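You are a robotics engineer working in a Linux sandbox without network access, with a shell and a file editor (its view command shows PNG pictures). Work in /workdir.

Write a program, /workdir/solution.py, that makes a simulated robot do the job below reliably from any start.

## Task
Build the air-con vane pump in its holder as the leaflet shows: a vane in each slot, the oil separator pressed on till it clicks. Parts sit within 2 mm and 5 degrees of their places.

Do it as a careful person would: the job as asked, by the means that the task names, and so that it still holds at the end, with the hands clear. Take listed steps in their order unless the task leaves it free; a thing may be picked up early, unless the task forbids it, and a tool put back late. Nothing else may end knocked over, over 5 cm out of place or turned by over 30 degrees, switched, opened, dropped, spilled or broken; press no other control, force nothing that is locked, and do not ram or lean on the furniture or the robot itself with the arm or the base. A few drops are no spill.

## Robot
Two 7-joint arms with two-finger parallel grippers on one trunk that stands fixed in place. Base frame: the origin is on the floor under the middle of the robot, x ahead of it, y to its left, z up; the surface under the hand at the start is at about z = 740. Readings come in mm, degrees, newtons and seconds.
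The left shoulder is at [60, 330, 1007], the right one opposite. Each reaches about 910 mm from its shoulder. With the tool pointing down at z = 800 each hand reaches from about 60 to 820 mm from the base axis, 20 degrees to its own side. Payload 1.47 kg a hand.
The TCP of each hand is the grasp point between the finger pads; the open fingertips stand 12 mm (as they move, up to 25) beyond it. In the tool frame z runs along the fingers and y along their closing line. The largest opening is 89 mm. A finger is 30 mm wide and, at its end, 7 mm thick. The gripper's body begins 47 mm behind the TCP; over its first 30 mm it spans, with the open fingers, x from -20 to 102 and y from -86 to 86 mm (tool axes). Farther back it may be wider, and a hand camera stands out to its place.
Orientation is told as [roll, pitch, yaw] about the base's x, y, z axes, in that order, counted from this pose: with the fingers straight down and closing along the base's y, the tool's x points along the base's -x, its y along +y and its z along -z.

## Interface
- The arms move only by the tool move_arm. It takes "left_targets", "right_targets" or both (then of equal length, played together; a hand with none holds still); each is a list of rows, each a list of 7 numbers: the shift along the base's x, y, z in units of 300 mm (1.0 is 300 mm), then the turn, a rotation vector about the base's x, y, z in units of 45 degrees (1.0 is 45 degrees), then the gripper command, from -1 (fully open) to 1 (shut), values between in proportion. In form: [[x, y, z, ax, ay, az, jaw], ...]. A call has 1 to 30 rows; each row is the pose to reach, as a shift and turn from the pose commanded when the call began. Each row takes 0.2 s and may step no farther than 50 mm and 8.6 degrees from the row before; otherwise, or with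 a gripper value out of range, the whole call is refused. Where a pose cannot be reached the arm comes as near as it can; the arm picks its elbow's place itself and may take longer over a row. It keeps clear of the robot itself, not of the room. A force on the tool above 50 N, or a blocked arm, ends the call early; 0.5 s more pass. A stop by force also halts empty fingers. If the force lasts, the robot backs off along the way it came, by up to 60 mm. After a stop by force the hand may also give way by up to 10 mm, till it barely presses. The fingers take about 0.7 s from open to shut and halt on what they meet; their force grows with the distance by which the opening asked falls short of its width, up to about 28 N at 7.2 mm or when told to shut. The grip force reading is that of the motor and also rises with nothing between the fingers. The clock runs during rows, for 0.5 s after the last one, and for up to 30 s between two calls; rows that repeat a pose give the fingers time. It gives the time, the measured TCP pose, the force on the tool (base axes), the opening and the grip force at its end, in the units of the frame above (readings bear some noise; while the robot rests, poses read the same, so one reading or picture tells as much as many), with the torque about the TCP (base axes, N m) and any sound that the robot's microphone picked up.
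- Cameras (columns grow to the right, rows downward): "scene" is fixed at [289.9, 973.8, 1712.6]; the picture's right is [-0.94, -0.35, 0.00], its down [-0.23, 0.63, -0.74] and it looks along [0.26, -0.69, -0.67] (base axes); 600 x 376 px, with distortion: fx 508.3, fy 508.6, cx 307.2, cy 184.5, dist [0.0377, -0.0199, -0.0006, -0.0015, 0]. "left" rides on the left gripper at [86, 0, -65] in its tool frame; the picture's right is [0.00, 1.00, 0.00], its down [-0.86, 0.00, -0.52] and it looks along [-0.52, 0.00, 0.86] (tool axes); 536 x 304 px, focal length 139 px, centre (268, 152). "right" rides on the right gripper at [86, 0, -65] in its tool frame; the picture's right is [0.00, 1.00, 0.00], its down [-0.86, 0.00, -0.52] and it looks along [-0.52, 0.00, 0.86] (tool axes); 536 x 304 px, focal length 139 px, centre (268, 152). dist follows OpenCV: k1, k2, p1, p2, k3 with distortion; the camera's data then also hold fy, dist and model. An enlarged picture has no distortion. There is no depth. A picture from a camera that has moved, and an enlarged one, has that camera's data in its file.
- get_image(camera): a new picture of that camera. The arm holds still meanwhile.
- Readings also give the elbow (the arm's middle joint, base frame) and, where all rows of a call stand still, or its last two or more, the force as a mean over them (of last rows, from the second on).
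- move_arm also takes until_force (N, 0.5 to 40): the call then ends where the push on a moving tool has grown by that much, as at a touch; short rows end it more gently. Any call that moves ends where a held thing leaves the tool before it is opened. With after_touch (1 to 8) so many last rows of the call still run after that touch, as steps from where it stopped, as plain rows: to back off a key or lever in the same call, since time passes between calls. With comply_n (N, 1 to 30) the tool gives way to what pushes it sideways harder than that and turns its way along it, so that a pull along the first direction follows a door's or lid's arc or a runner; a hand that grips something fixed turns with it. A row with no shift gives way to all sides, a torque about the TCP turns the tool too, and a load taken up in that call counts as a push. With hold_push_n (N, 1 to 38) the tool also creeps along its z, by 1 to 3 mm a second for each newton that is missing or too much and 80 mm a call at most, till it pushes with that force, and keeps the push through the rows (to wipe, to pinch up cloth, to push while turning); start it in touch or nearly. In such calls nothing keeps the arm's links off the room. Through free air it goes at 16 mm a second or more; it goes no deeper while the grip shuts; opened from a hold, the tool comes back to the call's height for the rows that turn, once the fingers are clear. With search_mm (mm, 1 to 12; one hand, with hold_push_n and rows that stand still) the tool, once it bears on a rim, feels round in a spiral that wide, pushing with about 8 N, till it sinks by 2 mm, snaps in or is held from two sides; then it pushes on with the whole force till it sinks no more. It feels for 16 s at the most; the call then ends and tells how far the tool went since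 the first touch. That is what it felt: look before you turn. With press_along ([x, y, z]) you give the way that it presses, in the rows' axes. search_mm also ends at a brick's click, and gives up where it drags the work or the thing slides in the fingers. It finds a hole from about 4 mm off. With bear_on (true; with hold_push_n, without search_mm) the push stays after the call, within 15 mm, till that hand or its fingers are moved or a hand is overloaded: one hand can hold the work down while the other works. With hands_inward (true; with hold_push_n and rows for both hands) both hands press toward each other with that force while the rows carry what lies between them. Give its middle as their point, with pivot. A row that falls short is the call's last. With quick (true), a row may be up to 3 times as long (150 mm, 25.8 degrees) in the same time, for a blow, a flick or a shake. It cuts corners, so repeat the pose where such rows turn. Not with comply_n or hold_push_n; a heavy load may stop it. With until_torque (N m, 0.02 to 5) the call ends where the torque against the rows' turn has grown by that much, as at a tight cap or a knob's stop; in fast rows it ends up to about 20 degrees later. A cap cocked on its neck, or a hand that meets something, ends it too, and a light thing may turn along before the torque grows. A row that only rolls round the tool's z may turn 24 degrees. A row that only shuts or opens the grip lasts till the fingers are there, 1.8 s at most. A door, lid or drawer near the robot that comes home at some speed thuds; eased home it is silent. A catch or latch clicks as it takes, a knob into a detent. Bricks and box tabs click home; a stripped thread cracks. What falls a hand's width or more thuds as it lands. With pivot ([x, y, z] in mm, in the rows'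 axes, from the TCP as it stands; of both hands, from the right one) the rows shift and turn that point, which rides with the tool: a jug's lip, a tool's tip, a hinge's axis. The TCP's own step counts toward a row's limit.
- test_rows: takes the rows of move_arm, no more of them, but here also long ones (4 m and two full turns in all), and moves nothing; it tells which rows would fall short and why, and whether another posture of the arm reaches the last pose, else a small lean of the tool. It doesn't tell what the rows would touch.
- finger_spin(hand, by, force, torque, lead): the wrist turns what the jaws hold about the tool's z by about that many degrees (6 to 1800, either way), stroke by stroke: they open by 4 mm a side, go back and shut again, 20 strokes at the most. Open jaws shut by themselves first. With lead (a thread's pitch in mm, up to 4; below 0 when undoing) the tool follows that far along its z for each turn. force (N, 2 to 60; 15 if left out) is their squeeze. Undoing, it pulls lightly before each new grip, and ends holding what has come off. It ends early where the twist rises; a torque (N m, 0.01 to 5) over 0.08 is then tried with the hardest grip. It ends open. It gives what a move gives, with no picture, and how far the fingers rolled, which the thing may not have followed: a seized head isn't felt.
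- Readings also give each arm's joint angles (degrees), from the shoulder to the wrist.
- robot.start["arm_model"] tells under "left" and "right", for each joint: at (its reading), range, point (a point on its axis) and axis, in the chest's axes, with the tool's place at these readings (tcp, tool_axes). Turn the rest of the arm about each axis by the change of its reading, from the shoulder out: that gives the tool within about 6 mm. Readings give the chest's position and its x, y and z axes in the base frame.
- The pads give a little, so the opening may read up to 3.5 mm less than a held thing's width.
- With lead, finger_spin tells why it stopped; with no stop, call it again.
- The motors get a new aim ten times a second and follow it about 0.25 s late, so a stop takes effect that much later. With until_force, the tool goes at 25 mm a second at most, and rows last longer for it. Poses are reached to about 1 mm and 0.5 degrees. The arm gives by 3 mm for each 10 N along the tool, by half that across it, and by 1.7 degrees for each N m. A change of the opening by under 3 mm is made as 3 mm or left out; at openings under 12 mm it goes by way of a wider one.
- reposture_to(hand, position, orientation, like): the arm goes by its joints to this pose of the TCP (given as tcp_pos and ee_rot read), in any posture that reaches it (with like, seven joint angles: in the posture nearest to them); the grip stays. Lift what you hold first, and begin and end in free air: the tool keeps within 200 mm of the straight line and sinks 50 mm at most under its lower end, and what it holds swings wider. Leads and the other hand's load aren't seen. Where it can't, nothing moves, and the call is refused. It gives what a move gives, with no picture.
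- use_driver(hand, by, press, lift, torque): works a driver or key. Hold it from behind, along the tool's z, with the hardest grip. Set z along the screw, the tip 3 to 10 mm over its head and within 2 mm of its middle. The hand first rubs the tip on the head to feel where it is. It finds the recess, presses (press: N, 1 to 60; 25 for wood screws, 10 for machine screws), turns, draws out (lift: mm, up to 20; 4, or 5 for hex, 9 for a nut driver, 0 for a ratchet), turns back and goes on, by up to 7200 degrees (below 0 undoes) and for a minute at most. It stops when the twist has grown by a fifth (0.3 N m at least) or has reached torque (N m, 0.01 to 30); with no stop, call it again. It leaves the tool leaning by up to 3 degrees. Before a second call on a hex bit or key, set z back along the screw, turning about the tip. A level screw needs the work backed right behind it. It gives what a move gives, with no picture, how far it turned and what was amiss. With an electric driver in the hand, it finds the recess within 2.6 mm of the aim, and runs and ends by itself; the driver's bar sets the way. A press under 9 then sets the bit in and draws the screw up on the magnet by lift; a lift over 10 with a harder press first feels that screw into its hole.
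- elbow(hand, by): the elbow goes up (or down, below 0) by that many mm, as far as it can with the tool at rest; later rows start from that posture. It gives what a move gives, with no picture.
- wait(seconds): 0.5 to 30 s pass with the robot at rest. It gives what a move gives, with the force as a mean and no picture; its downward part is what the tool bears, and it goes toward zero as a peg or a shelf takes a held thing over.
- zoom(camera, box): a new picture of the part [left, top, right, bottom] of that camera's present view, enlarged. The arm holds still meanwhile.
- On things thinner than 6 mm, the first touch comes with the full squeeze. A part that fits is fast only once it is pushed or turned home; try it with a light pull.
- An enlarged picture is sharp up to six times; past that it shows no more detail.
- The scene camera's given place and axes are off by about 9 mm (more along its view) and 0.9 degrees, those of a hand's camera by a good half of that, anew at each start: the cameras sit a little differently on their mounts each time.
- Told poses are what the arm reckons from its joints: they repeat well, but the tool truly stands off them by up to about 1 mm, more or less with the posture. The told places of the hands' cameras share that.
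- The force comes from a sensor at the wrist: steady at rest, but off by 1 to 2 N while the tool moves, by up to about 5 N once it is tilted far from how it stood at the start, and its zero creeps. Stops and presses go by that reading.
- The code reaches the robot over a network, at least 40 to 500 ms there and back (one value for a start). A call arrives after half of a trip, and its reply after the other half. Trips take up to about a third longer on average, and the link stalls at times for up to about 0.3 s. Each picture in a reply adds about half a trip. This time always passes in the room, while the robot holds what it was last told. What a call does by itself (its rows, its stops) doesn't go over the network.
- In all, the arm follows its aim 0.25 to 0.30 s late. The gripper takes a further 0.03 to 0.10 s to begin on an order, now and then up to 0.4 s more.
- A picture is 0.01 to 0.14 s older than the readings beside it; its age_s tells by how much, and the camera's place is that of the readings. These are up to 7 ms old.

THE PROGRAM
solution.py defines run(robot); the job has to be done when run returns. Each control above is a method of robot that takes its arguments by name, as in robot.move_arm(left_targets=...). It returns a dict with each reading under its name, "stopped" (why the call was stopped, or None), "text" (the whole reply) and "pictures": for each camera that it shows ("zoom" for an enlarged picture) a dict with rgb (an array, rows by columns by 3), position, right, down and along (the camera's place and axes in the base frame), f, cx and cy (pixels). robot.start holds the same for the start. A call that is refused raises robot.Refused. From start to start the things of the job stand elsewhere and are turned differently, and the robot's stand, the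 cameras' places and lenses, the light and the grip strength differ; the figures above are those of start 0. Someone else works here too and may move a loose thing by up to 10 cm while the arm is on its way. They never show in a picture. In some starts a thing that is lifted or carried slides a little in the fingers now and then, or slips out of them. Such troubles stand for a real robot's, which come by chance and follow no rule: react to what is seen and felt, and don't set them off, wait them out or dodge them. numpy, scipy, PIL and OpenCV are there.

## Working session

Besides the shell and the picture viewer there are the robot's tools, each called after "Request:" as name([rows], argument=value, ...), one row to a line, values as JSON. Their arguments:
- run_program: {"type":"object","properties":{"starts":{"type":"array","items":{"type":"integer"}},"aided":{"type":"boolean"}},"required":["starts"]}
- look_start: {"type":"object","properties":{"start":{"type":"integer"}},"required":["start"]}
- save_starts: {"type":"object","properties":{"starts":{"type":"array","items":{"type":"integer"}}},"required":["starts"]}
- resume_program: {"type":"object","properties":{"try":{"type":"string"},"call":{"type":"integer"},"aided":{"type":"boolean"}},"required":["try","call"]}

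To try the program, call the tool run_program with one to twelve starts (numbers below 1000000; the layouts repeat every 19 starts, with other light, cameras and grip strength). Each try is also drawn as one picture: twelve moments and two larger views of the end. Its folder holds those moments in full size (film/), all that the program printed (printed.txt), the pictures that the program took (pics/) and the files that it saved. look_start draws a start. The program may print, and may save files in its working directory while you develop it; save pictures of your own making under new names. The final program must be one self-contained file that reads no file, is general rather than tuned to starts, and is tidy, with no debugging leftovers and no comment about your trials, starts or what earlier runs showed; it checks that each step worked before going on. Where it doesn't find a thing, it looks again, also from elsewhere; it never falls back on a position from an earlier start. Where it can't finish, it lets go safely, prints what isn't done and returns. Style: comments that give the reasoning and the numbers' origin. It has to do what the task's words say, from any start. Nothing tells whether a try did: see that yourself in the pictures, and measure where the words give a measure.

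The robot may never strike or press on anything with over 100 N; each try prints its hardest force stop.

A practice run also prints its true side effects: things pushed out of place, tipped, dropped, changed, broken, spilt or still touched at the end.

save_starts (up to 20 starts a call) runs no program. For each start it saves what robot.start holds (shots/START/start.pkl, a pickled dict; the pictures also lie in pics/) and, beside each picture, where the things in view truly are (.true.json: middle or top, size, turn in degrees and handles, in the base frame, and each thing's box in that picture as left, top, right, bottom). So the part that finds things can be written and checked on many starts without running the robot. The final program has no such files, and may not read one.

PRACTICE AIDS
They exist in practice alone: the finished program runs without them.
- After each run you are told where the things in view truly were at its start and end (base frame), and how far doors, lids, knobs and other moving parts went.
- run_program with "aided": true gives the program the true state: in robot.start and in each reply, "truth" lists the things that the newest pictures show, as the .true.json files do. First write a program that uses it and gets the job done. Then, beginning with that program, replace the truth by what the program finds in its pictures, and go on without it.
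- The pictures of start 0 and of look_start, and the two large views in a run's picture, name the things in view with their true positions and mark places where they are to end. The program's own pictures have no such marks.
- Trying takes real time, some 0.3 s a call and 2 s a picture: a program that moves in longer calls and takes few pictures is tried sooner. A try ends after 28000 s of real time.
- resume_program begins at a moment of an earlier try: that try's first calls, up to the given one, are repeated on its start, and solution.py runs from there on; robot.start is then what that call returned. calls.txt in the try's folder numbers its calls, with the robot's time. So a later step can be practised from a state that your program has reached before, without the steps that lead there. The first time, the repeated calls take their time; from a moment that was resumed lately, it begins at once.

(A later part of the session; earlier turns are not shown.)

Request:
run_program(starts=[139,144,149,150,151,152,153,154])

```text
start 139: the program ran to its end; ended at 1572 s after 852 calls; force stops 0; side effects: none; picture: runs/032_start139/film.png
truly, at the start (base frame, mm): dowel pin middle [527.0, 205.0, 779.0], turned -90.0 degrees; dowel pin middle [582.0, 205.0, 779.0], turned -90.0 degrees; oval-bore cylinder middle [496.0, 299.0, 770.0], turned -49.0 degrees; slotted rotor middle [709.0, 284.0, 799.0], turned -107.0 degrees; sliding vane middle [547.0, -10.0, 770.0], turned -90.0 degrees; sliding vane middle [547.0, -48.0, 770.0], turned -90.0 degrees; sliding vane middle [547.0, -86.0, 770.0], turned -90.0 degrees; sliding vane middle [547.0, -124.0, 770.0], turned -90.0 degrees; sliding vane middle [547.0, -162.0, 770.0], turned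 -90.0 degrees; compressor rear plate middle [637.0, -110.0, 765.0], turned -36.0 degrees; oil separator middle [722.0, 169.0, 770.0], turned 50.0 degrees; compressor front head middle [597.0, 90.0, 776.0], turned -90.0 degrees; red work board middle [627.0, 90.0, 766.0], turned -90.0 degrees
truly, at the end (base frame, mm): dowel pin middle [635.0, 90.0, 816.0], turned -77.0 degrees; oval-bore cylinder middle [597.0, 91.0, 816.0], turned -91.0 degrees; slotted rotor middle [597.0, 91.0, 805.0], turned -91.0 degrees; sliding vane middle [608.0, 105.0, 816.0], turned -127.0 degrees; sliding vane middle [587.0, 105.0, 816.0], turned -55.0 degrees; sliding vane middle [580.0, 86.0, 816.0], turned -163.0 degrees; sliding vane middle [596.0, 73.0, 816.0], turned -91.0 degrees; sliding vane middle [613.0, 85.0, 816.0], turned -19.0 degrees; compressor rear plate middle [596.0, 91.0, 847.0], turned -91.0 degrees; oil separator middle [596.0, 91.0, 864.0], turned 16.0 degrees; yellow patch lead middle [555.0, 840.0, 742.0]
The pump is built.

start 144: the program ran to its end; ended at 1808 s after 968 calls; force stops 0; side effects: none; picture: runs/032_start144/film.png
truly, at the start (base frame, mm): dowel pin middle [577.0, 155.0, 779.0], turned -90.0 degrees; dowel pin middle [632.0, 155.0, 779.0], turned -90.0 degrees; oval-bore cylinder middle [536.0, 260.0, 770.0], turned 117.0 degrees; slotted rotor middle [790.0, 264.0, 799.0], turned 145.0 degrees; sliding vane middle [597.0, -60.0, 770.0], turned -90.0 degrees; sliding vane middle [597.0, -98.0, 770.0], turned -90.0 degrees; sliding vane middle [597.0, -136.0, 770.0], turned -90.0 degrees; sliding vane middle [597.0, -174.0, 770.0], turned -90.0 degrees; sliding vane middle [597.0, -212.0, 770.0],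 turned -90.0 degrees; compressor rear plate middle [678.0, -246.0, 763.0], turned -123.0 degrees; oil separator middle [541.0, 44.0, 770.0], turned 111.0 degrees; compressor front head middle [647.0, 40.0, 776.0], turned -90.0 degrees; red work board middle [677.0, 40.0, 766.0], turned -90.0 degrees
truly, at the end (base frame, mm): dowel pin middle [684.0, 40.0, 816.0], turned -109.0 degrees; oval-bore cylinder middle [647.0, 40.0, 816.0], turned 89.0 degrees; slotted rotor middle [647.0, 40.0, 805.0], turned 124.0 degrees; sliding vane middle [663.0, 34.0, 816.0], turned -20.0 degrees; sliding vane middle [657.0, 54.0, 816.0], turned -128.0 degrees; sliding vane middle [636.0, 56.0, 816.0], turned 124.0 degrees; sliding vane middle [630.0, 36.0, 816.0], turned -164.0 degrees; sliding vane middle [646.0, 23.0, 816.0], turned -93.0 degrees; compressor rear plate middle [647.0, 40.0, 847.0], turned -91.0 degrees; oil separator middle [647.0, 40.0, 864.0], turned 126.0 degrees; yellow patch lead middle [606.0, 790.0, 742.0]
The pump is built.

start 149: the program ran to its end; ended at 1799 s after 945 calls; force stops 0; side effects: none; picture: runs/032_start149/film.png
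truly, at the start (base frame, mm): dowel pin middle [527.0, 205.0, 779.0], turned -90.0 degrees; dowel pin middle [582.0, 205.0, 779.0], turned -90.0 degrees; oval-bore cylinder middle [497.0, 341.0, 770.0], turned -151.0 degrees; slotted rotor middle [494.0, -12.0, 799.0], turned 91.0 degrees; sliding vane middle [547.0, -10.0, 770.0], turned -90.0 degrees; sliding vane middle [547.0, -48.0, 770.0], turned -90.0 degrees; sliding vane middle [547.0, -86.0, 770.0], turned -90.0 degrees; sliding vane middle [547.0, -124.0, 770.0], turned -90.0 degrees; sliding vane middle [547.0, -162.0, 770.0], turned -90.0 degrees; compressor rear plate middle [465.0, -181.0, 763.0], turned 14.0 degrees; oil separator middle [654.0, -41.0, 770.0], turned 170.0 degrees; compressor front head middle [597.0, 90.0, 776.0], turned -90.0 degrees; red work board middle [627.0, 90.0, 766.0], turned -90.0 degrees
truly, at the end (base frame, mm): dowel pin middle [635.0, 91.0, 816.0], turned -74.0 degrees; oval-bore cylinder middle [597.0, 91.0, 816.0], turned 90.0 degrees; slotted rotor middle [597.0, 91.0, 805.0], turned 125.0 degrees; sliding vane middle [587.0, 104.0, 816.0], turned -55.0 degrees; sliding vane middle [596.0, 73.0, 816.0], turned -91.0 degrees; sliding vane middle [613.0, 85.0, 816.0], turned -18.0 degrees; sliding vane middle [607.0, 104.0, 816.0], turned -127.0 degrees; compressor rear plate middle [597.0, 91.0, 847.0], turned 90.0 degrees; oil separator middle [597.0, 91.0, 864.0], turned 168.0 degrees; yellow patch lead middle [555.0, 840.0, 742.0]
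The pump is built.

start 150: the program ran to its end; ended at 3000 s after 1420 calls; force stops 0; side effects: none; picture: runs/032_start150/film.png
truly, at the start (base frame, mm): dowel pin middle [527.0, 205.0, 779.0], turned -90.0 degrees; dowel pin middle [582.0, 205.0, 779.0], turned -90.0 degrees; oval-bore cylinder middle [566.0, 341.0, 770.0], turned 66.0 degrees; slotted rotor middle [648.0, 186.0, 799.0], turned -11.0 degrees; sliding vane middle [547.0, -10.0, 770.0], turned -90.0 degrees; sliding vane middle [547.0, -48.0, 770.0], turned -90.0 degrees; sliding vane middle [547.0, -86.0, 770.0], turned -90.0 degrees; sliding vane middle [547.0, -124.0, 770.0], turned -90.0 degrees; sliding vane middle [547.0, -162.0, 770.0], turned -90.0 degrees; compressor rear plate middle [648.0, -195.0, 763.0], turned 52.0 degrees; oil separator middle [401.0, 48.0, 757.0], turned 149.0 degrees; compressor front head middle [597.0, 90.0, 776.0], turned -90.0 degrees; red work board middle [627.0, 90.0, 766.0], turned -90.0 degrees
truly, at the end (base frame, mm): dowel pin middle [560.0, 93.0, 816.0], turned -108.0 degrees; dowel pin middle [636.0, 88.0, 816.0], turned -138.0 degrees; oval-bore cylinder middle [598.0, 90.0, 816.0], turned 86.0 degrees; slotted rotor middle [598.0, 90.0, 805.0], turned -23.0 degrees; sliding vane middle [609.0, 103.0, 816.0], turned -131.0 degrees; sliding vane middle [589.0, 105.0, 816.0], turned -59.0 degrees; sliding vane middle [580.0, 86.0, 816.0], turned 13.0 degrees; sliding vane middle [596.0, 73.0, 816.0], turned -95.0 degrees; sliding vane middle [614.0, 83.0, 816.0], turned -23.0 degrees; compressor rear plate middle [598.0, 90.0, 847.0], turned 86.0 degrees; oil separator middle [598.0, 90.0, 864.0], turned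 -31.0 degrees; yellow patch lead middle [555.0, 840.0, 742.0]
The pump is built.

start 151: the program ran to its end; ended at 2253 s after 1055 calls; force stops 0; side effects: none; picture: runs/032_start151/film.png
truly, at the start (base frame, mm): dowel pin middle [527.0, 55.0, 779.0], turned -90.0 degrees; dowel pin middle [582.0, 55.0, 779.0], turned -90.0 degrees; oval-bore cylinder middle [700.0, 160.0, 770.0], turned 122.0 degrees; slotted rotor middle [637.0, 45.0, 799.0], turned -165.0 degrees; sliding vane middle [547.0, -160.0, 770.0], turned -90.0 degrees; sliding vane middle [547.0, -198.0, 770.0], turned -90.0 degrees; sliding vane middle [547.0, -236.0, 770.0], turned -90.0 degrees; sliding vane middle [547.0, -274.0, 770.0], turned -90.0 degrees; sliding vane middle [547.0, -312.0, 770.0], turned -90.0 degrees; compressor rear plate middle [723.0, -211.0, 765.0], turned -88.0 degrees; oil separator middle [595.0, -285.0, 770.0], turned 157.0 degrees; compressor front head middle [597.0, -60.0, 776.0], turned -90.0 degrees; red work board middle [627.0, -60.0, 766.0], turned -90.0 degrees
truly, at the end (base frame, mm): dowel pin middle [559.0, -61.0, 816.0], turned -75.0 degrees; dowel pin middle [635.0, -59.0, 816.0], turned 30.0 degrees; oval-bore cylinder middle [597.0, -60.0, 816.0], turned 91.0 degrees; slotted rotor middle [597.0, -60.0, 805.0], turned -161.0 degrees; sliding vane middle [607.0, -46.0, 816.0], turned -125.0 degrees; sliding vane middle [587.0, -46.0, 816.0], turned -53.0 degrees; sliding vane middle [581.0, -65.0, 816.0], turned 19.0 degrees; sliding vane middle [597.0, -77.0, 816.0], turned -89.0 degrees; sliding vane middle [614.0, -65.0, 816.0], turned -17.0 degrees; compressor rear plate middle [597.0, -59.0,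 847.0], turned -88.0 degrees; oil separator middle [597.0, -59.0, 864.0], turned 153.0 degrees; yellow patch lead middle [555.0, 690.0, 742.0]; yellow banana plug middle [688.0, 664.0, 746.0], turned 90.0 degrees; yellow banana plug middle [688.0, 716.0, 746.0], turned 90.0 degrees
The pump is built.

start 152: the program ran to its end; ended at 2928 s after 1544 calls; force stops 0; side effects: none; picture: runs/032_start152/film.png
truly, at the start (base frame, mm): dowel pin middle [577.0, 205.0, 779.0], turned -90.0 degrees; dowel pin middle [632.0, 205.0, 779.0], turned -90.0 degrees; oval-bore cylinder middle [702.0, 347.0, 770.0], turned -40.0 degrees; slotted rotor middle [511.0, 214.0, 787.0], turned -9.0 degrees; sliding vane middle [597.0, -10.0, 770.0], turned -90.0 degrees; sliding vane middle [597.0, -48.0, 770.0], turned -90.0 degrees; sliding vane middle [597.0, -86.0, 770.0], turned -90.0 degrees; sliding vane middle [597.0, -124.0, 770.0], turned -90.0 degrees; sliding vane middle [597.0, -162.0, 770.0], turned -90.0 degrees; compressor rear plate middle [768.0, -51.0, 765.0], turned 105.0 degrees; oil separator middle [772.0, -159.0, 770.0], turned -172.0 degrees; compressor front head middle [647.0, 90.0, 776.0], turned -90.0 degrees; red work board middle [677.0, 90.0, 766.0], turned -90.0 degrees
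truly, at the end (base frame, mm): oval-bore cylinder middle [647.0, 90.0, 816.0], turned -91.0 degrees; slotted rotor middle [648.0, 90.0, 805.0], turned -19.0 degrees; sliding vane middle [597.0, -157.0, 775.0], turned -90.0 degrees; compressor rear plate middle [768.0, -51.0, 765.0], turned 105.0 degrees; yellow patch lead middle [605.0, 840.0, 742.0]
Stopped: the vane 5 couldn't be fitted.
Not fitted: vane 5, rear plate, oil separator.

start 153: the program ran to its end; ended at 1935 s after 1115 calls; force stops 0; side effects: none; picture: runs/032_start153/film.png
truly, at the start (base frame, mm): dowel pin middle [627.0, 205.0, 779.0], turned -90.0 degrees; dowel pin middle [682.0, 205.0, 779.0], turned -90.0 degrees; oval-bore cylinder middle [735.0, 358.0, 770.0], turned 78.0 degrees; slotted rotor middle [844.0, 243.0, 799.0], turned 30.0 degrees; sliding vane middle [647.0, -10.0, 770.0], turned -90.0 degrees; sliding vane middle [647.0, -48.0, 770.0], turned -90.0 degrees; sliding vane middle [647.0, -86.0, 770.0], turned -90.0 degrees; sliding vane middle [647.0, -124.0, 770.0], turned -90.0 degrees; sliding vane middle [647.0, -162.0, 770.0], turned -90.0 degrees; compressor rear plate middle [819.0, -8.0, 765.0], turned -149.0 degrees; oil separator middle [614.0, -252.0, 758.0], turned 45.0 degrees
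truly, at the end (base frame, mm): dowel pin middle [659.0, 91.0, 816.0], turned -84.0 degrees; dowel pin middle [735.0, 90.0, 816.0], turned -91.0 degrees; oval-bore cylinder middle [697.0, 90.0, 816.0], turned 89.0 degrees; sliding vane middle [713.0, 85.0, 816.0], turned -18.0 degrees; sliding vane middle [707.0, 104.0, 816.0], turned 53.0 degrees; sliding vane middle [686.0, 105.0, 816.0], turned -55.0 degrees; sliding vane middle [680.0, 85.0, 816.0], turned 17.0 degrees; compressor rear plate middle [696.0, 90.0, 847.0], turned -92.0 degrees; oil separator middle [696.0, 90.0, 864.0], turned -70.0 degrees
The pump is built.

start 154: the program ran to its end; ended at 612 s after 353 calls; force stops 0; side effects: none; picture: runs/032_start154/film.png
truly, at the start (base frame, mm): dowel pin middle [527.0, 205.0, 779.0], turned -90.0 degrees; dowel pin middle [582.0, 205.0, 779.0], turned -90.0 degrees; oval-bore cylinder middle [469.0, 128.0, 768.0], turned 27.0 degrees; slotted rotor middle [747.0, 177.0, 799.0], turned -129.0 degrees; sliding vane middle [547.0, -10.0, 770.0], turned -90.0 degrees; sliding vane middle [547.0, -48.0, 770.0], turned -90.0 degrees; sliding vane middle [547.0, -86.0, 770.0], turned -90.0 degrees; sliding vane middle [547.0, -124.0, 770.0], turned -90.0 degrees; sliding vane middle [547.0, -162.0, 770.0], turned -90.0 degrees; compressor rear plate middle [474.0, -192.0, 763.0], turned 173.0 degrees; oil separator middle [666.0, -201.0, 765.0], turned 28.0 degrees; compressor front head middle [597.0, 90.0, 776.0], turned -90.0 degrees; red work board middle [627.0, 90.0, 766.0], turned -90.0 degrees
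truly, at the end (base frame, mm): dowel pin middle [527.0, 205.0, 779.0], turned -90.0 degrees; dowel pin middle [597.0, 208.0, 755.0], turned -4.0 degrees; oval-bore cylinder middle [469.0, 128.0, 768.0], turned 27.0 degrees; slotted rotor middle [747.0, 177.0, 799.0], turned -129.0 degrees; sliding vane middle [547.0, -10.0, 770.0], turned -90.0 degrees; sliding vane middle [547.0, -48.0, 770.0], turned -90.0 degrees; sliding vane middle [547.0, -86.0, 770.0], turned -90.0 degrees; sliding vane middle [547.0, -124.0, 770.0], turned -90.0 degrees; sliding vane middle [547.0, -162.0, 770.0], turned -90.0 degrees; compressor rear plate middle [474.0, -192.0, 763.0], turned 173.0 degrees; oil separator middle [666.0, -201.0, 765.0], turned 28.0 degrees; yellow patch lead middle [556.0, 840.0, 742.0]
Stopped: the dowel pin 1 couldn't be fitted.
Not fitted: dowel pin 1, dowel pin 2, cylinder, rotor, vane 1, vane 2, vane 3, vane 4, vane 5, rear plate, oil separator.
```

```bash
cd /workdir && grep -n "DROP\|TROUBLE\|patch\|plan \|drag\|measure\|top" runs/032_start154/log.txt | cut -c1-200 | head -70
```

```text
18:[105s c71 v25] patch [462.71 131.76 780.  ] 1 (0.79 [466.36 130.27 767.95] 12.77 ['cylinder'])
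22:[125s c73 v26] patch [ 494.78 -176.86  780.  ] 1 (0.78 [ 471.03 -192.89  762.23] 12.07 ['rear plate'])
27:[150s c75 v27] patch [ 663.76 -192.79  780.  ] 1 (0.85 [ 665.05 -200.98  764.2 ] 24.97 ['oil separator'])
32:[171s c77 v28] patch [745.41 224.85 780.  ] 1 (0.77 [746.63 177.01 798.95] 0.00 ['rotor'])
33:[171s c77 v28] plan dowel pin 1 left [ 0.    0.   61.87] 0.00 0 6
34:[195s c83 v29] measure dowel pin 1 [582.   204.92 751.93] [-0.35 -0.2  -0.35] 0.85
37:[208s c94 v29] DROP dowel pin 1 39.60 [-2.66 85.64 61.79]
39:[212s c97 v29] TROUBLE the dowel pin 1 has slipped out of the fingers
40:[219s c102 v30] measure dowel pin 1 [582.34 204.87 751.85] [ 0.09 -0.1  -0.35] 0.23
41:[224s c107 v32] patch [595.89 215.26 780.  ] 1 (0.70 [597.52 204.53 768.96] 79.25 ['dowel pin 1'])
42:[231s c110 v33] measure dowel pin 1 [598.52 231.52 761.67] [75.83 -2.28 -1.94] 0.77
43:[231s c110 v33] plan dowel pin 1 left [ 0.22 21.32 45.37] 75.86 0 6
44:[235s c113 v34] measure dowel pin 1 [598.28 226.52 760.84] [75.53 -3.03 -2.03] 0.81
45:[235s c113 v34] TROUBLE the dowel pin 1 has moved
46:[241s c118 v35] measure dowel pin 1 [598.18 233.83 754.41] [72.44  1.4   0.7 ] 0.83
47:[241s c118 v35] plan dowel pin 1 left [-0.31 25.17 50.67] 62.45 0 6
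48:[253s c123 v36] measure dowel pin 1 [599.14 233.85 754.41] [73.8  -3.87 -3.19] 0.83
50:[261s c129 v36] TROUBLE the fingers didn't shut on the dowel pin 1
51:[270s c135 v37] measure dowel pin 1 [582.26 204.89 751.82] [ 0.23 -0.48 -0.35] 0.25
52:[275s c140 v39] patch [595.76 222.71 780.  ] 1 (0.86 [582.44 206.7  779.16] 10.10 ['dowel pin 1'])
53:[282s c143 v40] measure dowel pin 1 [577.93 196.7  752.48] [-9.76 -1.4  -1.96] 0.00
54:[282s c143 v40] TROUBLE the dowel pin 1 isn't where it was
55:[288s c147 v41] measure dowel pin 1 [582.   204.72 751.79] [-0.08 -0.41 -0.35] 0.25
56:[294s c152 v43] patch [593.31 218.81 780.  ] 1 (0.82 [579.39 204.38 778.8 ] 0.00 ['dowel pin 1'])
57:[300s c155 v44] measure dowel pin 1 [582.18 205.05 751.94] [-0.    0.    0.06] 0.85
58:[300s c155 v44] plan dowel pin 1 left [ 0.    0.   61.87] 0.00 0 6
59:[304s c158 v45] measure dowel pin 1 [590.12 196.31 752.09] [-0.    0.   -0.03] 0.00
60:[304s c158 v45] TROUBLE the dowel pin 1 isn't where it was
61:[310s c162 v46] measure dowel pin 1 [582.48 204.8  751.72] [ 0.14 -0.47 -0.35] 0.23
62:[315s c167 v48] patch [594.15 218.97 780.  ] 1 (1.03 [581.43 204.1  778.97] 0.00 ['dowel pin 1'])
63:[321s c170 v49] measure dowel pin 1 [592.25 206.86 752.05] [ 0.    0.   -0.42] 0.00
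64:[321s c170 v49] TROUBLE the dowel pin 1 isn't where it was
65:[327s c174 v50] measure dowel pin 1 [582.   204.8  751.65] [ 0.06 -0.21 -0.35] 0.24
66:[333s c179 v52] patch [594.29 219.88 780.  ] 1 (1.03 [581.57 204.79 779.33] 0.00 ['dowel pin 1'])
67:[340s c182 v53] measure dowel pin 1 [582.43 214.8  752.58] [ 0.   -0.    0.11] 0.00
68:[340s c182 v53] TROUBLE the dowel pin 1 isn't where it was
69:[345s c186 v54] measure dowel pin 1 [582.06 204.81 751.62] [-0.11 -0.49 -0.35] 0.24
70:[351s c191 v56] patch [593.67 220.15 780.  ] 1 (0.87 [580.81 205.34 778.85] 0.00 ['dowel pin 1'])
71:[356s c194 v57] measure dowel pin 1 [582.3  205.36 751.94] [-0.  0.  0.] 0.84
72:[356s c194 v57] plan dowel pin 1 left [ 0.    0.   61.87] 0.00 0 6
73:[362s c197 v58] measure dowel pin 1 [590.48 215.11 752.13] [-0.    0.   -0.03] 0.00
74:[362s c197 v58] TROUBLE the dowel pin 1 isn't where it was
75:[367s c201 v59] measure dowel pin 1 [582.2  205.   751.58] [ 0.2  -0.72 -0.35] 0.25
76:[373s c206 v61] patch [594.36 220.25 780.  ] 1 (0.76 [583.   204.11 779.03] 0.00 ['dowel pin 1'])
77:[380s c209 v62] measure dowel pin 1 [576.52 198.54 751.91] [ 0.   -0.   -0.19] 0.00
78:[380s c209 v62] TROUBLE the dowel pin 1 isn't where it was
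79:[387s c213 v63] measure dowel pin 1 [582.06 204.95 751.52] [-0.06 -0.56 -0.35] 0.24
80:[393s c218 v65] patch [593.1  220.35 780.  ] 1 (0.85 [579.01 204.67 778.89] 0.00 ['dowel pin 1'])
81:[399s c221 v66] measure dowel pin 1 [590.27 209.62 752.23] [ 0.    0.   -0.28] 0.00
82:[399s c221 v66] TROUBLE the dowel pin 1 isn't where it was
83:[404s c225 v67] measure dowel pin 1 [582.08 204.96 751.46] [ 0.24 -0.46 -0.35] 0.24
84:[410s c230 v69] patch [594.38 219.93 780.  ] 1 (1.00 [581.7  204.67 779.01] 0.00 ['dowel pin 1'])
85:[417s c233 v70] measure dowel pin 1 [591.25 205.3  752.12] [ 0.   -0.   -0.28] 0.00
86:[417s c233 v70] TROUBLE the dowel pin 1 isn't where it was
87:[424s c237 v71] measure dowel pin 1 [582.13 204.91 751.42] [ 0.21 -0.42 -0.35] 0.24
88:[430s c242 v73] patch [594.46 219.26 780.  ] 1 (1.02 [581.75 204.73 778.93] 0.00 ['dowel pin 1'])
89:[435s c245 v74] measure dowel pin 1 [582.99 204.99 751.98] [-0.   -0.    0.04] 0.84
90:[435s c245 v74] plan dowel pin 1 right [-2.73 -2.73 65.04] 16.00 0 6
91:[446s c249 v75] measure dowel pin 1 [591.85 213.6  751.95] [-0.   -0.    0.06] 0.47
92:[446s c249 v75] TROUBLE the dowel pin 1 isn't where it was
93:[457s c254 v76] measure dowel pin 1 [582.09 204.81 751.39] [ 0.25 -0.48 -0.35] 0.25
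94:[463s c259 v78] patch [594.45 220.16 780.  ] 1 (0.99 [581.92 205.02 778.98] 0.00 ['dowel pin 1'])
95:[468s c262 v79] measure dowel pin 1 [592.73 203.84 751.92] [0.   0.   0.07] 0.00
96:[468s c262 v79] TROUBLE the dowel pin 1 isn't where it was
97:[475s c266 v80] measure dowel pin 1 [581.8  204.85 751.38] [ 0.16 -0.52 -0.35] 0.26
98:[480s c271 v82] patch [594.48 218.72 780.  ] 1 (1.02 [581.78 204.65 778.94] 0.00 ['dowel pin 1'])
99:[486s c274 v83] measure dowel pin 1 [585.11 214.53 752.43] [-0.    0.    0.14] 0.00
100:[486s c274 v83] TROUBLE the dowel pin 1 isn't where it was
101:[492s c278 v84] measure dowel pin 1 [581.95 204.94 751.37] [ 0.3  -0.72 -0.35] 0.24
102:[498s c283 v86] patch [593.88 220.39 780.  ] 1 (0.87 [580.74 205.82 778.97] 0.00 ['dowel pin 1'])
```

```bash
cd /workdir && awk '/plan vane 5/{f=1} f' runs/032_start152/log.txt | grep -v "#" | cut -c1-190 | head -70; for s in 139 144 149 150 151 153; do echo == $s; grep "DROP\|TROUBLE" runs/032_start$s/log.txt | cut -c1-130; done
```

```text
[1580s c882 v156] plan vane 5 left [-3.68  0.   51.93] 16.00 20 4
[1587s c885 v157] measure vane 5 [ 596.18 -161.55  752.13] [-0.13  0.14 89.88] 0.58
[1596s c893 v157] gripped vane 5 4.00 4 [ 1.1 -0.1 -0.4]
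[1597s c894 v157] lifted 4.00 [ 0.4 -0.2 -0.4] [-0.01  0.06  0.02]
[1599s c895 v157] DROP vane 5 -8.47 [ -52.33 -251.33   59.98]
[1602s c898 v157] TROUBLE the vane 5 has slipped out of the fingers
[1614s c904 v158] measure vane 5 [ 597.12 -161.46  752.18] [ 0.37 -0.39 90.08] 0.24
[1623s c910 v160] patch [597.58 -85.58 766.08] 6 (0.82 [601.74 -85.79 779.68] 0.00 ['vane 5'])
[1648s c915 v161] measure vane 5 [603.45 -89.97 761.93] [ 0.    0.   89.14] 0.19
[1679s c934 v166] patch [ 603.72 -163.25  780.  ] 1 (0.55 [ 604.43 -156.7   757.57] 0.00 ['vane 5'])
[1684s c937 v167] measure vane 5 [ 597.24 -160.38  739.9 ] [-0.    0.   95.55] 0.74
[1684s c937 v167] plan vane 5 left [-3.68  0.   51.93] 16.00 20 4
[1700s c941 v168] measure vane 5 [ 597.   -155.01  740.59] [ 0.   -0.   90.64] 0.63
[1700s c941 v168] TROUBLE the vane 5 has moved
[1711s c947 v169] measure vane 5 [ 600.96 -147.98  740.82] [-0.   -0.   90.08] 0.41
[1711s c947 v169] TROUBLE the vane 5 isn't where it was
[1716s c951 v170] measure vane 5 [ 597.19 -161.4   752.19] [ 0.18 -0.04 90.15] 0.22
[1725s c957 v172] patch [597.58 -85.58 766.08] 6 (0.73 [ 594.73 -137.61  769.55] 90.00 ['vane 5'])
[1744s c960 v173] measure vane 5 [ 598.08 -159.37  769.54] [-70.62  68.41  70.62] 0.68
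[1747s c963 v174] measure vane 5 [ 597.82 -158.94  769.54] [-69.23  69.31  69.23] 0.73
[1747s c963 v174] plan vane 5 right [-17.8   0.    3. ] 90.00 0 4
[1751s c966 v175] measure vane 5 [ 597.4  -169.45  769.55] [-68.39  69.85  68.39] 0.84
[1751s c966 v175] TROUBLE the vane 5 has moved
[1757s c971 v176] measure vane 5 [ 599.22 -175.65  769.52] [-68.22  69.96  68.22] 0.47
[1757s c971 v176] TROUBLE the vane 5 isn't where it was
[1765s c975 v177] measure vane 5 [ 597.21 -161.42  752.21] [ 0.09 -0.07 90.15] 0.22
[1770s c980 v179] patch [ 566.47 -187.33  780.  ] 1 False
[1774s c982 v180] patch [ 673.71 -187.33  780.  ] 1 False
[1778s c984 v181] patch [ 620.07 -186.85  780.  ] 1 False
[1782s c986 v182] patch [ 639.23 -187.51  780.  ] 1 False
[1786s c988 v183] patch [ 705.66 -187.57  780.  ] 1 False
[1790s c990 v184] patch [ 655.97 -187.22  780.  ] 1 False
[1794s c992 v185] patch [ 734.92 -187.55  780.  ] 1 False
[1800s c995 v186] patch [597.58 -85.58 766.08] 6 (0.72 [595.75 -91.78 769.85] 9.25 ['vane 5'])
[1826s c999 v187] measure vane 5 [602.04 -90.69 752.21] [  0.98 -10.53  88.85] 0.24
[1848s c1012 v191] patch [519.67 161.46 780.  ] 1 False
[1852s c1014 v192] patch [519.84  87.38 780.  ] 1 False
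[1856s c1016 v193] patch [520.42 323.86 780.  ] 1 False
[1859s c1018 v194] patch [521.13 353.91 780.  ] 1 False
[1869s c1024 v196] patch [ 602.14 -156.17  780.  ] 1 (0.49 [ 600.81 -153.99  769.67] 0.00 ['vane 5'])
[1872s c1026 v197] patch [ 522.13 -100.63  780.  ] 1 False
[1876s c1028 v198] patch [521.07 134.22 780.  ] 1 False
[1879s c1030 v199] patch [522.08 -73.97 780.  ] 1 False
[1883s c1032 v200] patch [521.92 -44.25 780.  ] 1 False
[1894s c1038 v202] patch [ 590.45 -168.25  780.  ] 1 (0.65 [ 586.82 -172.16  757.68] 0.00 ['vane 5'])
[1904s c1042 v203] measure vane 5 [ 593.05 -167.3   739.96] [-0.   -0.   82.29] 0.32
[1904s c1042 v203] TROUBLE the vane 5 isn't where it was
[1909s c1046 v204] measure vane 5 [ 597.42 -162.29  752.23] [-0.15  0.14 90.24] 0.26
[1915s c1051 v206] patch [ 565.8  -186.51  780.  ] 1 False
[1921s c1054 v207] patch [597.58 -85.58 766.08] 6 (0.88 [ 596.6  -162.15  769.69] 0.00 ['vane 5'])
[1942s c1057 v208] measure vane 5 [ 600.67 -154.53  752.32] [-0.    0.   90.01] 0.48
[1958s c1069 v212] patch [520.53 184.26 780.  ] 1 False
[1962s c1071 v213] patch [520.57 165.07 780.  ] 1 False
[1972s c1077 v215] patch [ 601.3  -147.22  780.  ] 1 (0.24 [ 597.75 -143.03  769.88] 0.00 ['vane 5'])
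[1975s c1079 v216] patch [ 603.33 -158.63  780.  ] 1 (0.32 [ 604.08 -167.66  753.75] 90.00 ['vane 5'])
[1986s c1085 v218] patch [ 588.35 -165.89  780.  ] 1 (0.49 [ 598.73 -149.7   779.83] 0.00 ['vane 5'])
[1990s c1087 v219] patch [816.16 332.72 780.  ] 1 False
[2005s c1096 v222] patch [ 687.   -197.55  780.  ] 1 (0.03 [ 680.67 -208.05  758.11] 152.83 ['oil separator'])
[2023s c1103 v224] patch [508.   146.27 780.  ] 1 (0.06 [500.76 156.55 757.77] 148.61 ['oil separator'])
[2037s c1110 v226] patch [600.5  369.66 780.  ] 1 False
[2041s c1112 v227] patch [669.9  369.86 780.  ] 1 False
[2044s c1114 v228] patch [652.19 369.66 780.  ] 1 False
[2048s c1116 v229] patch [554.21 369.48 780.  ] 1 False
[2052s c1118 v230] patch [523.67 369.2  780.  ] 1 False
[2060s c1124 v232] patch [ 598.16 -202.03  780.  ] 1 False
[2064s c1126 v233] patch [ 600.39 -153.19  780.  ] 1 (0.83 [ 603.21 -155.8   759.  ] 91.10 ['vane 5'])
[2070s c1129 v234] measure vane 5 [ 588.8  -181.28  759.06] [-56.53  74.3   46.19] 0.17
[2070s c1129 v234] TROUBLE the vane 5 isn't where it was
[2075s c1133 v235] measure vane 5 [ 597.1  -161.86  752.29] [-0.1  -0.14 90.15] 0.24
[2081s c1138 v237] patch [ 570.19 -187.89  780.  ] 1 False
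== 139
[344s c172 v36] DROP dowel pin 2 -16.41 [-70.15 115.55  45.73]
[348s c175 v36] TROUBLE the dowel pin 2 has slipped out of the fingers
[608s c327 v54] DROP vane 1 -22.17 [-50.98 -99.77  45.85]
[613s c330 v54] TROUBLE the vane 1 has slipped out of the fingers
[791s c426 v65] DROP vane 3 48.92 [ -42.73 -139.19   68.2 ]
[795s c429 v65] TROUBLE the vane 3 has slipped out of the fingers
[961s c511 v76] DROP vane 4 64.07 [ -40.34 -173.07   68.55]
[966s c514 v76] TROUBLE the vane 4 has slipped out of the fingers
[1059s c560 v84] TROUBLE the left arm didn't get there: it fell short
[1223s c652 v94] DROP rear plate 45.28 [  33.88 -169.32   70.46]
[1227s c655 v94] TROUBLE the rear plate has slipped out of the fingers
[1337s c715 v104] DROP oil separator 30.74 [113.24  72.99  77.5 ]
[1342s c718 v104] TROUBLE the oil separator has slipped out of the fingers
[1467s c800 v112] TROUBLE the oil separator doesn't go in
== 144
[233s c93 v31] DROP dowel pin 1 -4.94 [-15.2  113.29  57.21]
[237s c96 v31] TROUBLE the dowel pin 1 has slipped out of the fingers
[472s c258 v46] DROP cylinder -41.58 [-112.04  217.34   19.91]
[476s c261 v46] TROUBLE the cylinder has slipped out of the fingers
[714s c392 v63] DROP vane 1 -19.48 [ -50.25 -103.15   47.35]
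[718s c395 v63] TROUBLE the vane 1 has slipped out of the fingers
[769s c418 v68] TROUBLE the vane 1 has slipped out of the fingers
[810s c438 v74] TROUBLE the vane 1 has moved
[834s c446 v76] TROUBLE the vane 1 has moved
[860s c455 v78] TROUBLE the vane 1 isn't where it was
[1029s c539 v90] DROP vane 2 13.59 [ -47.23 -129.44   67.53]
[1034s c542 v90] TROUBLE the vane 2 has slipped out of the fingers
[1089s c569 v95] TROUBLE the vane 2 can't change hands as it is held
[1243s c653 v103] DROP vane 3 -1.03 [ -49.02 -176.95   66.45]
[1247s c656 v103] TROUBLE the vane 3 has slipped out of the fingers
[1294s c675 v107] TROUBLE no hand can take the vane 3 as it lies
[1329s c693 v109] TROUBLE the vane 3 has slipped out of the fingers
[1473s c771 v120] TROUBLE the vane 4 has slipped out of the fingers
[1651s c880 v134] DROP rear plate 51.14 [  26.45 -251.45   78.64]
[1656s c883 v134] TROUBLE the rear plate has slipped out of the fingers
== 149
[335s c172 v37] DROP dowel pin 2 -7.15 [-70.73 115.54  54.91]
[339s c175 v37] TROUBLE the dowel pin 2 has slipped out of the fingers
[470s c263 v46] DROP cylinder -7.85 [-101.23  251.01   53.11]
[474s c266 v46] TROUBLE the cylinder has slipped out of the fingers
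[716s c396 v63] DROP vane 1 -5.74 [-50.86 -98.13  61.62]
[720s c399 v63] TROUBLE the vane 1 has slipped out of the fingers
[806s c432 v70] TROUBLE the fingers didn't shut on the vane 1
[860s c451 v74] TROUBLE no hand can take the vane 1 as it lies
[1004s c527 v82] DROP vane 2 2.87 [ -47.62 -134.07   68.94]
[1009s c530 v82] TROUBLE the vane 2 has slipped out of the fingers
[1042s c548 v84] TROUBLE the fingers didn't shut on the vane 2
[1080s c567 v86] TROUBLE the fingers didn't shut on the vane 2
[1129s c587 v90] TROUBLE no hand can take the vane 2 as it lies
[1137s c593 v91] TROUBLE the vane 2 isn't where it was
[1195s c615 v95] TROUBLE no hand can take the vane 2 as it lies
[1390s c725 v106] DROP vane 4 13.74 [ -46.92 -204.46   67.99]
[1395s c728 v106] TROUBLE the vane 4 has slipped out of the fingers
[1625s c851 v124] DROP rear plate -72.36 [-133.75 -271.16    5.26]
[1629s c854 v124] TROUBLE the rear plate has slipped out of the fingers
== 150
[231s c105 v31] DROP dowel pin 1 69.88 [10.07 57.34 61.85]
[235s c108 v31] TROUBLE the dowel pin 1 has slipped out of the fingers
[340s c140 v40] TROUBLE no hand can take the dowel pin 1 as it lies
[347s c146 v41] TROUBLE the dowel pin 1 isn't where it was
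[395s c163 v45] TROUBLE no hand can take the dowel pin 1 as it lies
[429s c174 v46] TROUBLE no hand can take the dowel pin 1 as it lies
[467s c185 v47] TROUBLE no hand can take the dowel pin 1 as it lies
[480s c191 v48] TROUBLE the dowel pin 1 isn't where it was
[517s c214 v52] TROUBLE the dowel pin 1 isn't where it was
[868s c431 v78] DROP rotor 5.72 [42.91 85.58 62.66]
[872s c434 v78] TROUBLE the rotor has slipped out of the fingers
[962s c483 v86] TROUBLE the vane 1 has slipped out of the fingers
[1003s c505 v88] DROP vane 1 13.03 [-48.58 -93.29  68.62]
[1007s c508 v88] TROUBLE the vane 1 has slipped out of the fingers
[1062s c528 v92] TROUBLE no hand can take the vane 1 as it lies
[1101s c546 v94] TROUBLE the fingers didn't shut on the vane 1
[1149s c570 v99] TROUBLE the fingers didn't shut on the vane 1
[1209s c597 v104] TROUBLE the vane 1 has slipped out of the fingers
[1367s c686 v115] DROP vane 2 43.78 [-39.3  -98.2   68.21]
[1371s c689 v115] TROUBLE the vane 2 has slipped out of the fingers
[1526s c785 v127] DROP vane 4 48.77 [ -39.88 -172.73   67.86]
[1530s c788 v127] TROUBLE the vane 4 has slipped out of the fingers
[1647s c834 v141] TROUBLE the vane 4 isn't where it was
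[1780s c897 v162] TROUBLE the vane 4 isn't where it was
[1898s c939 v174] TROUBLE the vane 4 isn't where it was
[1959s c961 v181] TROUBLE the vane 4 has moved
[1980s c970 v183] TROUBLE the vane 4 isn't where it was
[2107s c1021 v200] TROUBLE the vane 4 isn't where it was
[2166s c1043 v207] TROUBLE the vane 4 isn't where it was
[2300s c1092 v223] TROUBLE the vane 4 isn't where it was
[2374s c1117 v231] TROUBLE the vane 4 isn't where it was
[2452s c1143 v239] TROUBLE the vane 4 isn't where it was
[2508s c1165 v246] TROUBLE the vane 4 has moved
[2520s c1171 v247] TROUBLE the vane 4 isn't where it was
[2858s c1343 v274] DROP oil separator 24.13 [-96.34 -40.14 123.77]
[2862s c1346 v274] TROUBLE the oil separator has slipped out of the fingers
== 151
[249s c103 v31] DROP dowel pin 1 27.66 [-12.13 104.74  62.12]
[254s c106 v31] TROUBLE the dowel pin 1 has slipped out of the fingers
[334s c135 v39] TROUBLE no hand can take the dowel pin 1 as it lies
[349s c141 v40] TROUBLE the dowel pin 1 isn't where it was
[392s c157 v44] TROUBLE the dowel pin 1 isn't where it was
[463s c176 v48] TROUBLE no hand can take the dowel pin 1 as it lies
[472s c182 v49] TROUBLE the dowel pin 1 isn't where it was
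[528s c209 v57] TROUBLE the dowel pin 1 isn't where it was
[595s c232 v61] TROUBLE no hand can take the dowel pin 1 as it lies
[604s c238 v62] TROUBLE the dowel pin 1 isn't where it was
[656s c262 v67] TROUBLE the fingers met something on their way to the dowel pin 1
[690s c277 v69] TROUBLE the fingers met something on their way to the dowel pin 1
[722s c291 v71] TROUBLE the fingers met something on their way to the dowel pin 1
[774s c304 v72] TROUBLE no hand can take the dowel pin 1 as it lies
[791s c311 v73] TROUBLE the dowel pin 1 isn't where it was
[1020s c432 v88] TROUBLE the dowel pin 2 has slipped out of the fingers
[1344s c586 v112] DROP rotor -53.67 [ 37.24 104.62   9.92]
[1349s c589 v112] TROUBLE the rotor has slipped out of the fingers
[1567s c707 v127] DROP vane 3 -21.41 [ -50.54 -176.47   48.23]
[1572s c710 v127] TROUBLE the vane 3 has slipped out of the fingers
[1718s c792 v136] DROP vane 4 31.48 [ -47.08 -201.12   68.93]
[1722s c795 v136] TROUBLE the vane 4 has slipped out of the fingers
[1789s c824 v142] TROUBLE the fingers didn't shut on the vane 4
[1976s c909 v154] DROP vane 5 -34.41 [ -49.41 -252.03   33.98]
[1981s c912 v154] TROUBLE the vane 5 has slipped out of the fingers
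[2146s c1001 v167] DROP oil separator 79.74 [  -0.88 -148.47   82.  ]
[2151s c1004 v167] TROUBLE the oil separator has slipped out of the fingers
== 153
[322s c173 v39] DROP dowel pin 2 -25.53 [-68.99 114.69  35.95]
[326s c176 v39] TROUBLE the dowel pin 2 has slipped out of the fingers
[504s c299 v53] DROP rotor 44.19 [130.29 136.99  61.89]
[508s c302 v53] TROUBLE the rotor has slipped out of the fingers
[683s c413 v67] DROP vane 2 -18.58 [ -51.19 -137.61   50.12]
[686s c416 v67] TROUBLE the vane 2 has slipped out of the fingers
[731s c438 v72] TROUBLE the vane 2 can't change hands as it is held
[764s c457 v74] TROUBLE the fingers didn't shut on the vane 2
[913s c537 v85] DROP vane 3 101.06 [-33.15 -98.89  68.79]
[917s c540 v85] TROUBLE the vane 3 has slipped out of the fingers
[1080s c631 v96] DROP vane 4 6.01 [ -48.59 -207.3    68.64]
[1084s c634 v96] TROUBLE the vane 4 has slipped out of the fingers
[1145s c657 v103] TROUBLE the vane 4 has moved
[1152s c662 v104] TROUBLE the vane 4 isn't where it was
[1192s c681 v110] TROUBLE the vane 4 has moved
[1218s c696 v112] TROUBLE the fingers didn't shut on the vane 4
[1234s c705 v114] TROUBLE the vane 4 has moved
[1251s c715 v116] TROUBLE the vane 4 has moved
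[1279s c730 v118] TROUBLE the fingers didn't shut on the vane 4
[1304s c745 v120] TROUBLE the fingers didn't shut on the vane 4
[1329s c760 v122] TROUBLE the fingers didn't shut on the vane 4
[1358s c777 v124] TROUBLE the fingers didn't shut on the vane 4
[1385s c792 v126] TROUBLE the vane 4 can't change hands as it is held
[1517s c860 v134] TROUBLE the vane 5 isn't where it was
[1540s c869 v136] TROUBLE the vane 5 isn't where it was
[1645s c946 v143] TROUBLE the vane 5 doesn't go in
[1801s c1041 v155] DROP oil separator -11.48 [ -84.33 -341.99   64.81]
[1805s c1044 v155] TROUBLE the oil separator has slipped out of the fingers
```

```bash
cd /workdir && python3 dev/raw.py 032_start154:32,33,35,39,40,43 032_start152:158,160,161,167,173,175 && cat dev/raw.py
```

```text
exec(open('/workdir/dev/off.py').read())
ims=[]
for a in sys.argv[1:]:
    r,i=a.split(':'); L=pickle.load(open(glob.glob(f'/workdir/runs/{r}*')[0]+'/log.pkl','rb'))
    for k in i.split(','):
        im=L[int(k)]['pic']['rgb'].copy(); cv2.putText(im,r[-2:]+':'+k,(4,16),0,.55,(255,255,0),2); ims.append(im)
mont(ims,'/workdir/dev/a.png',3,1)
```

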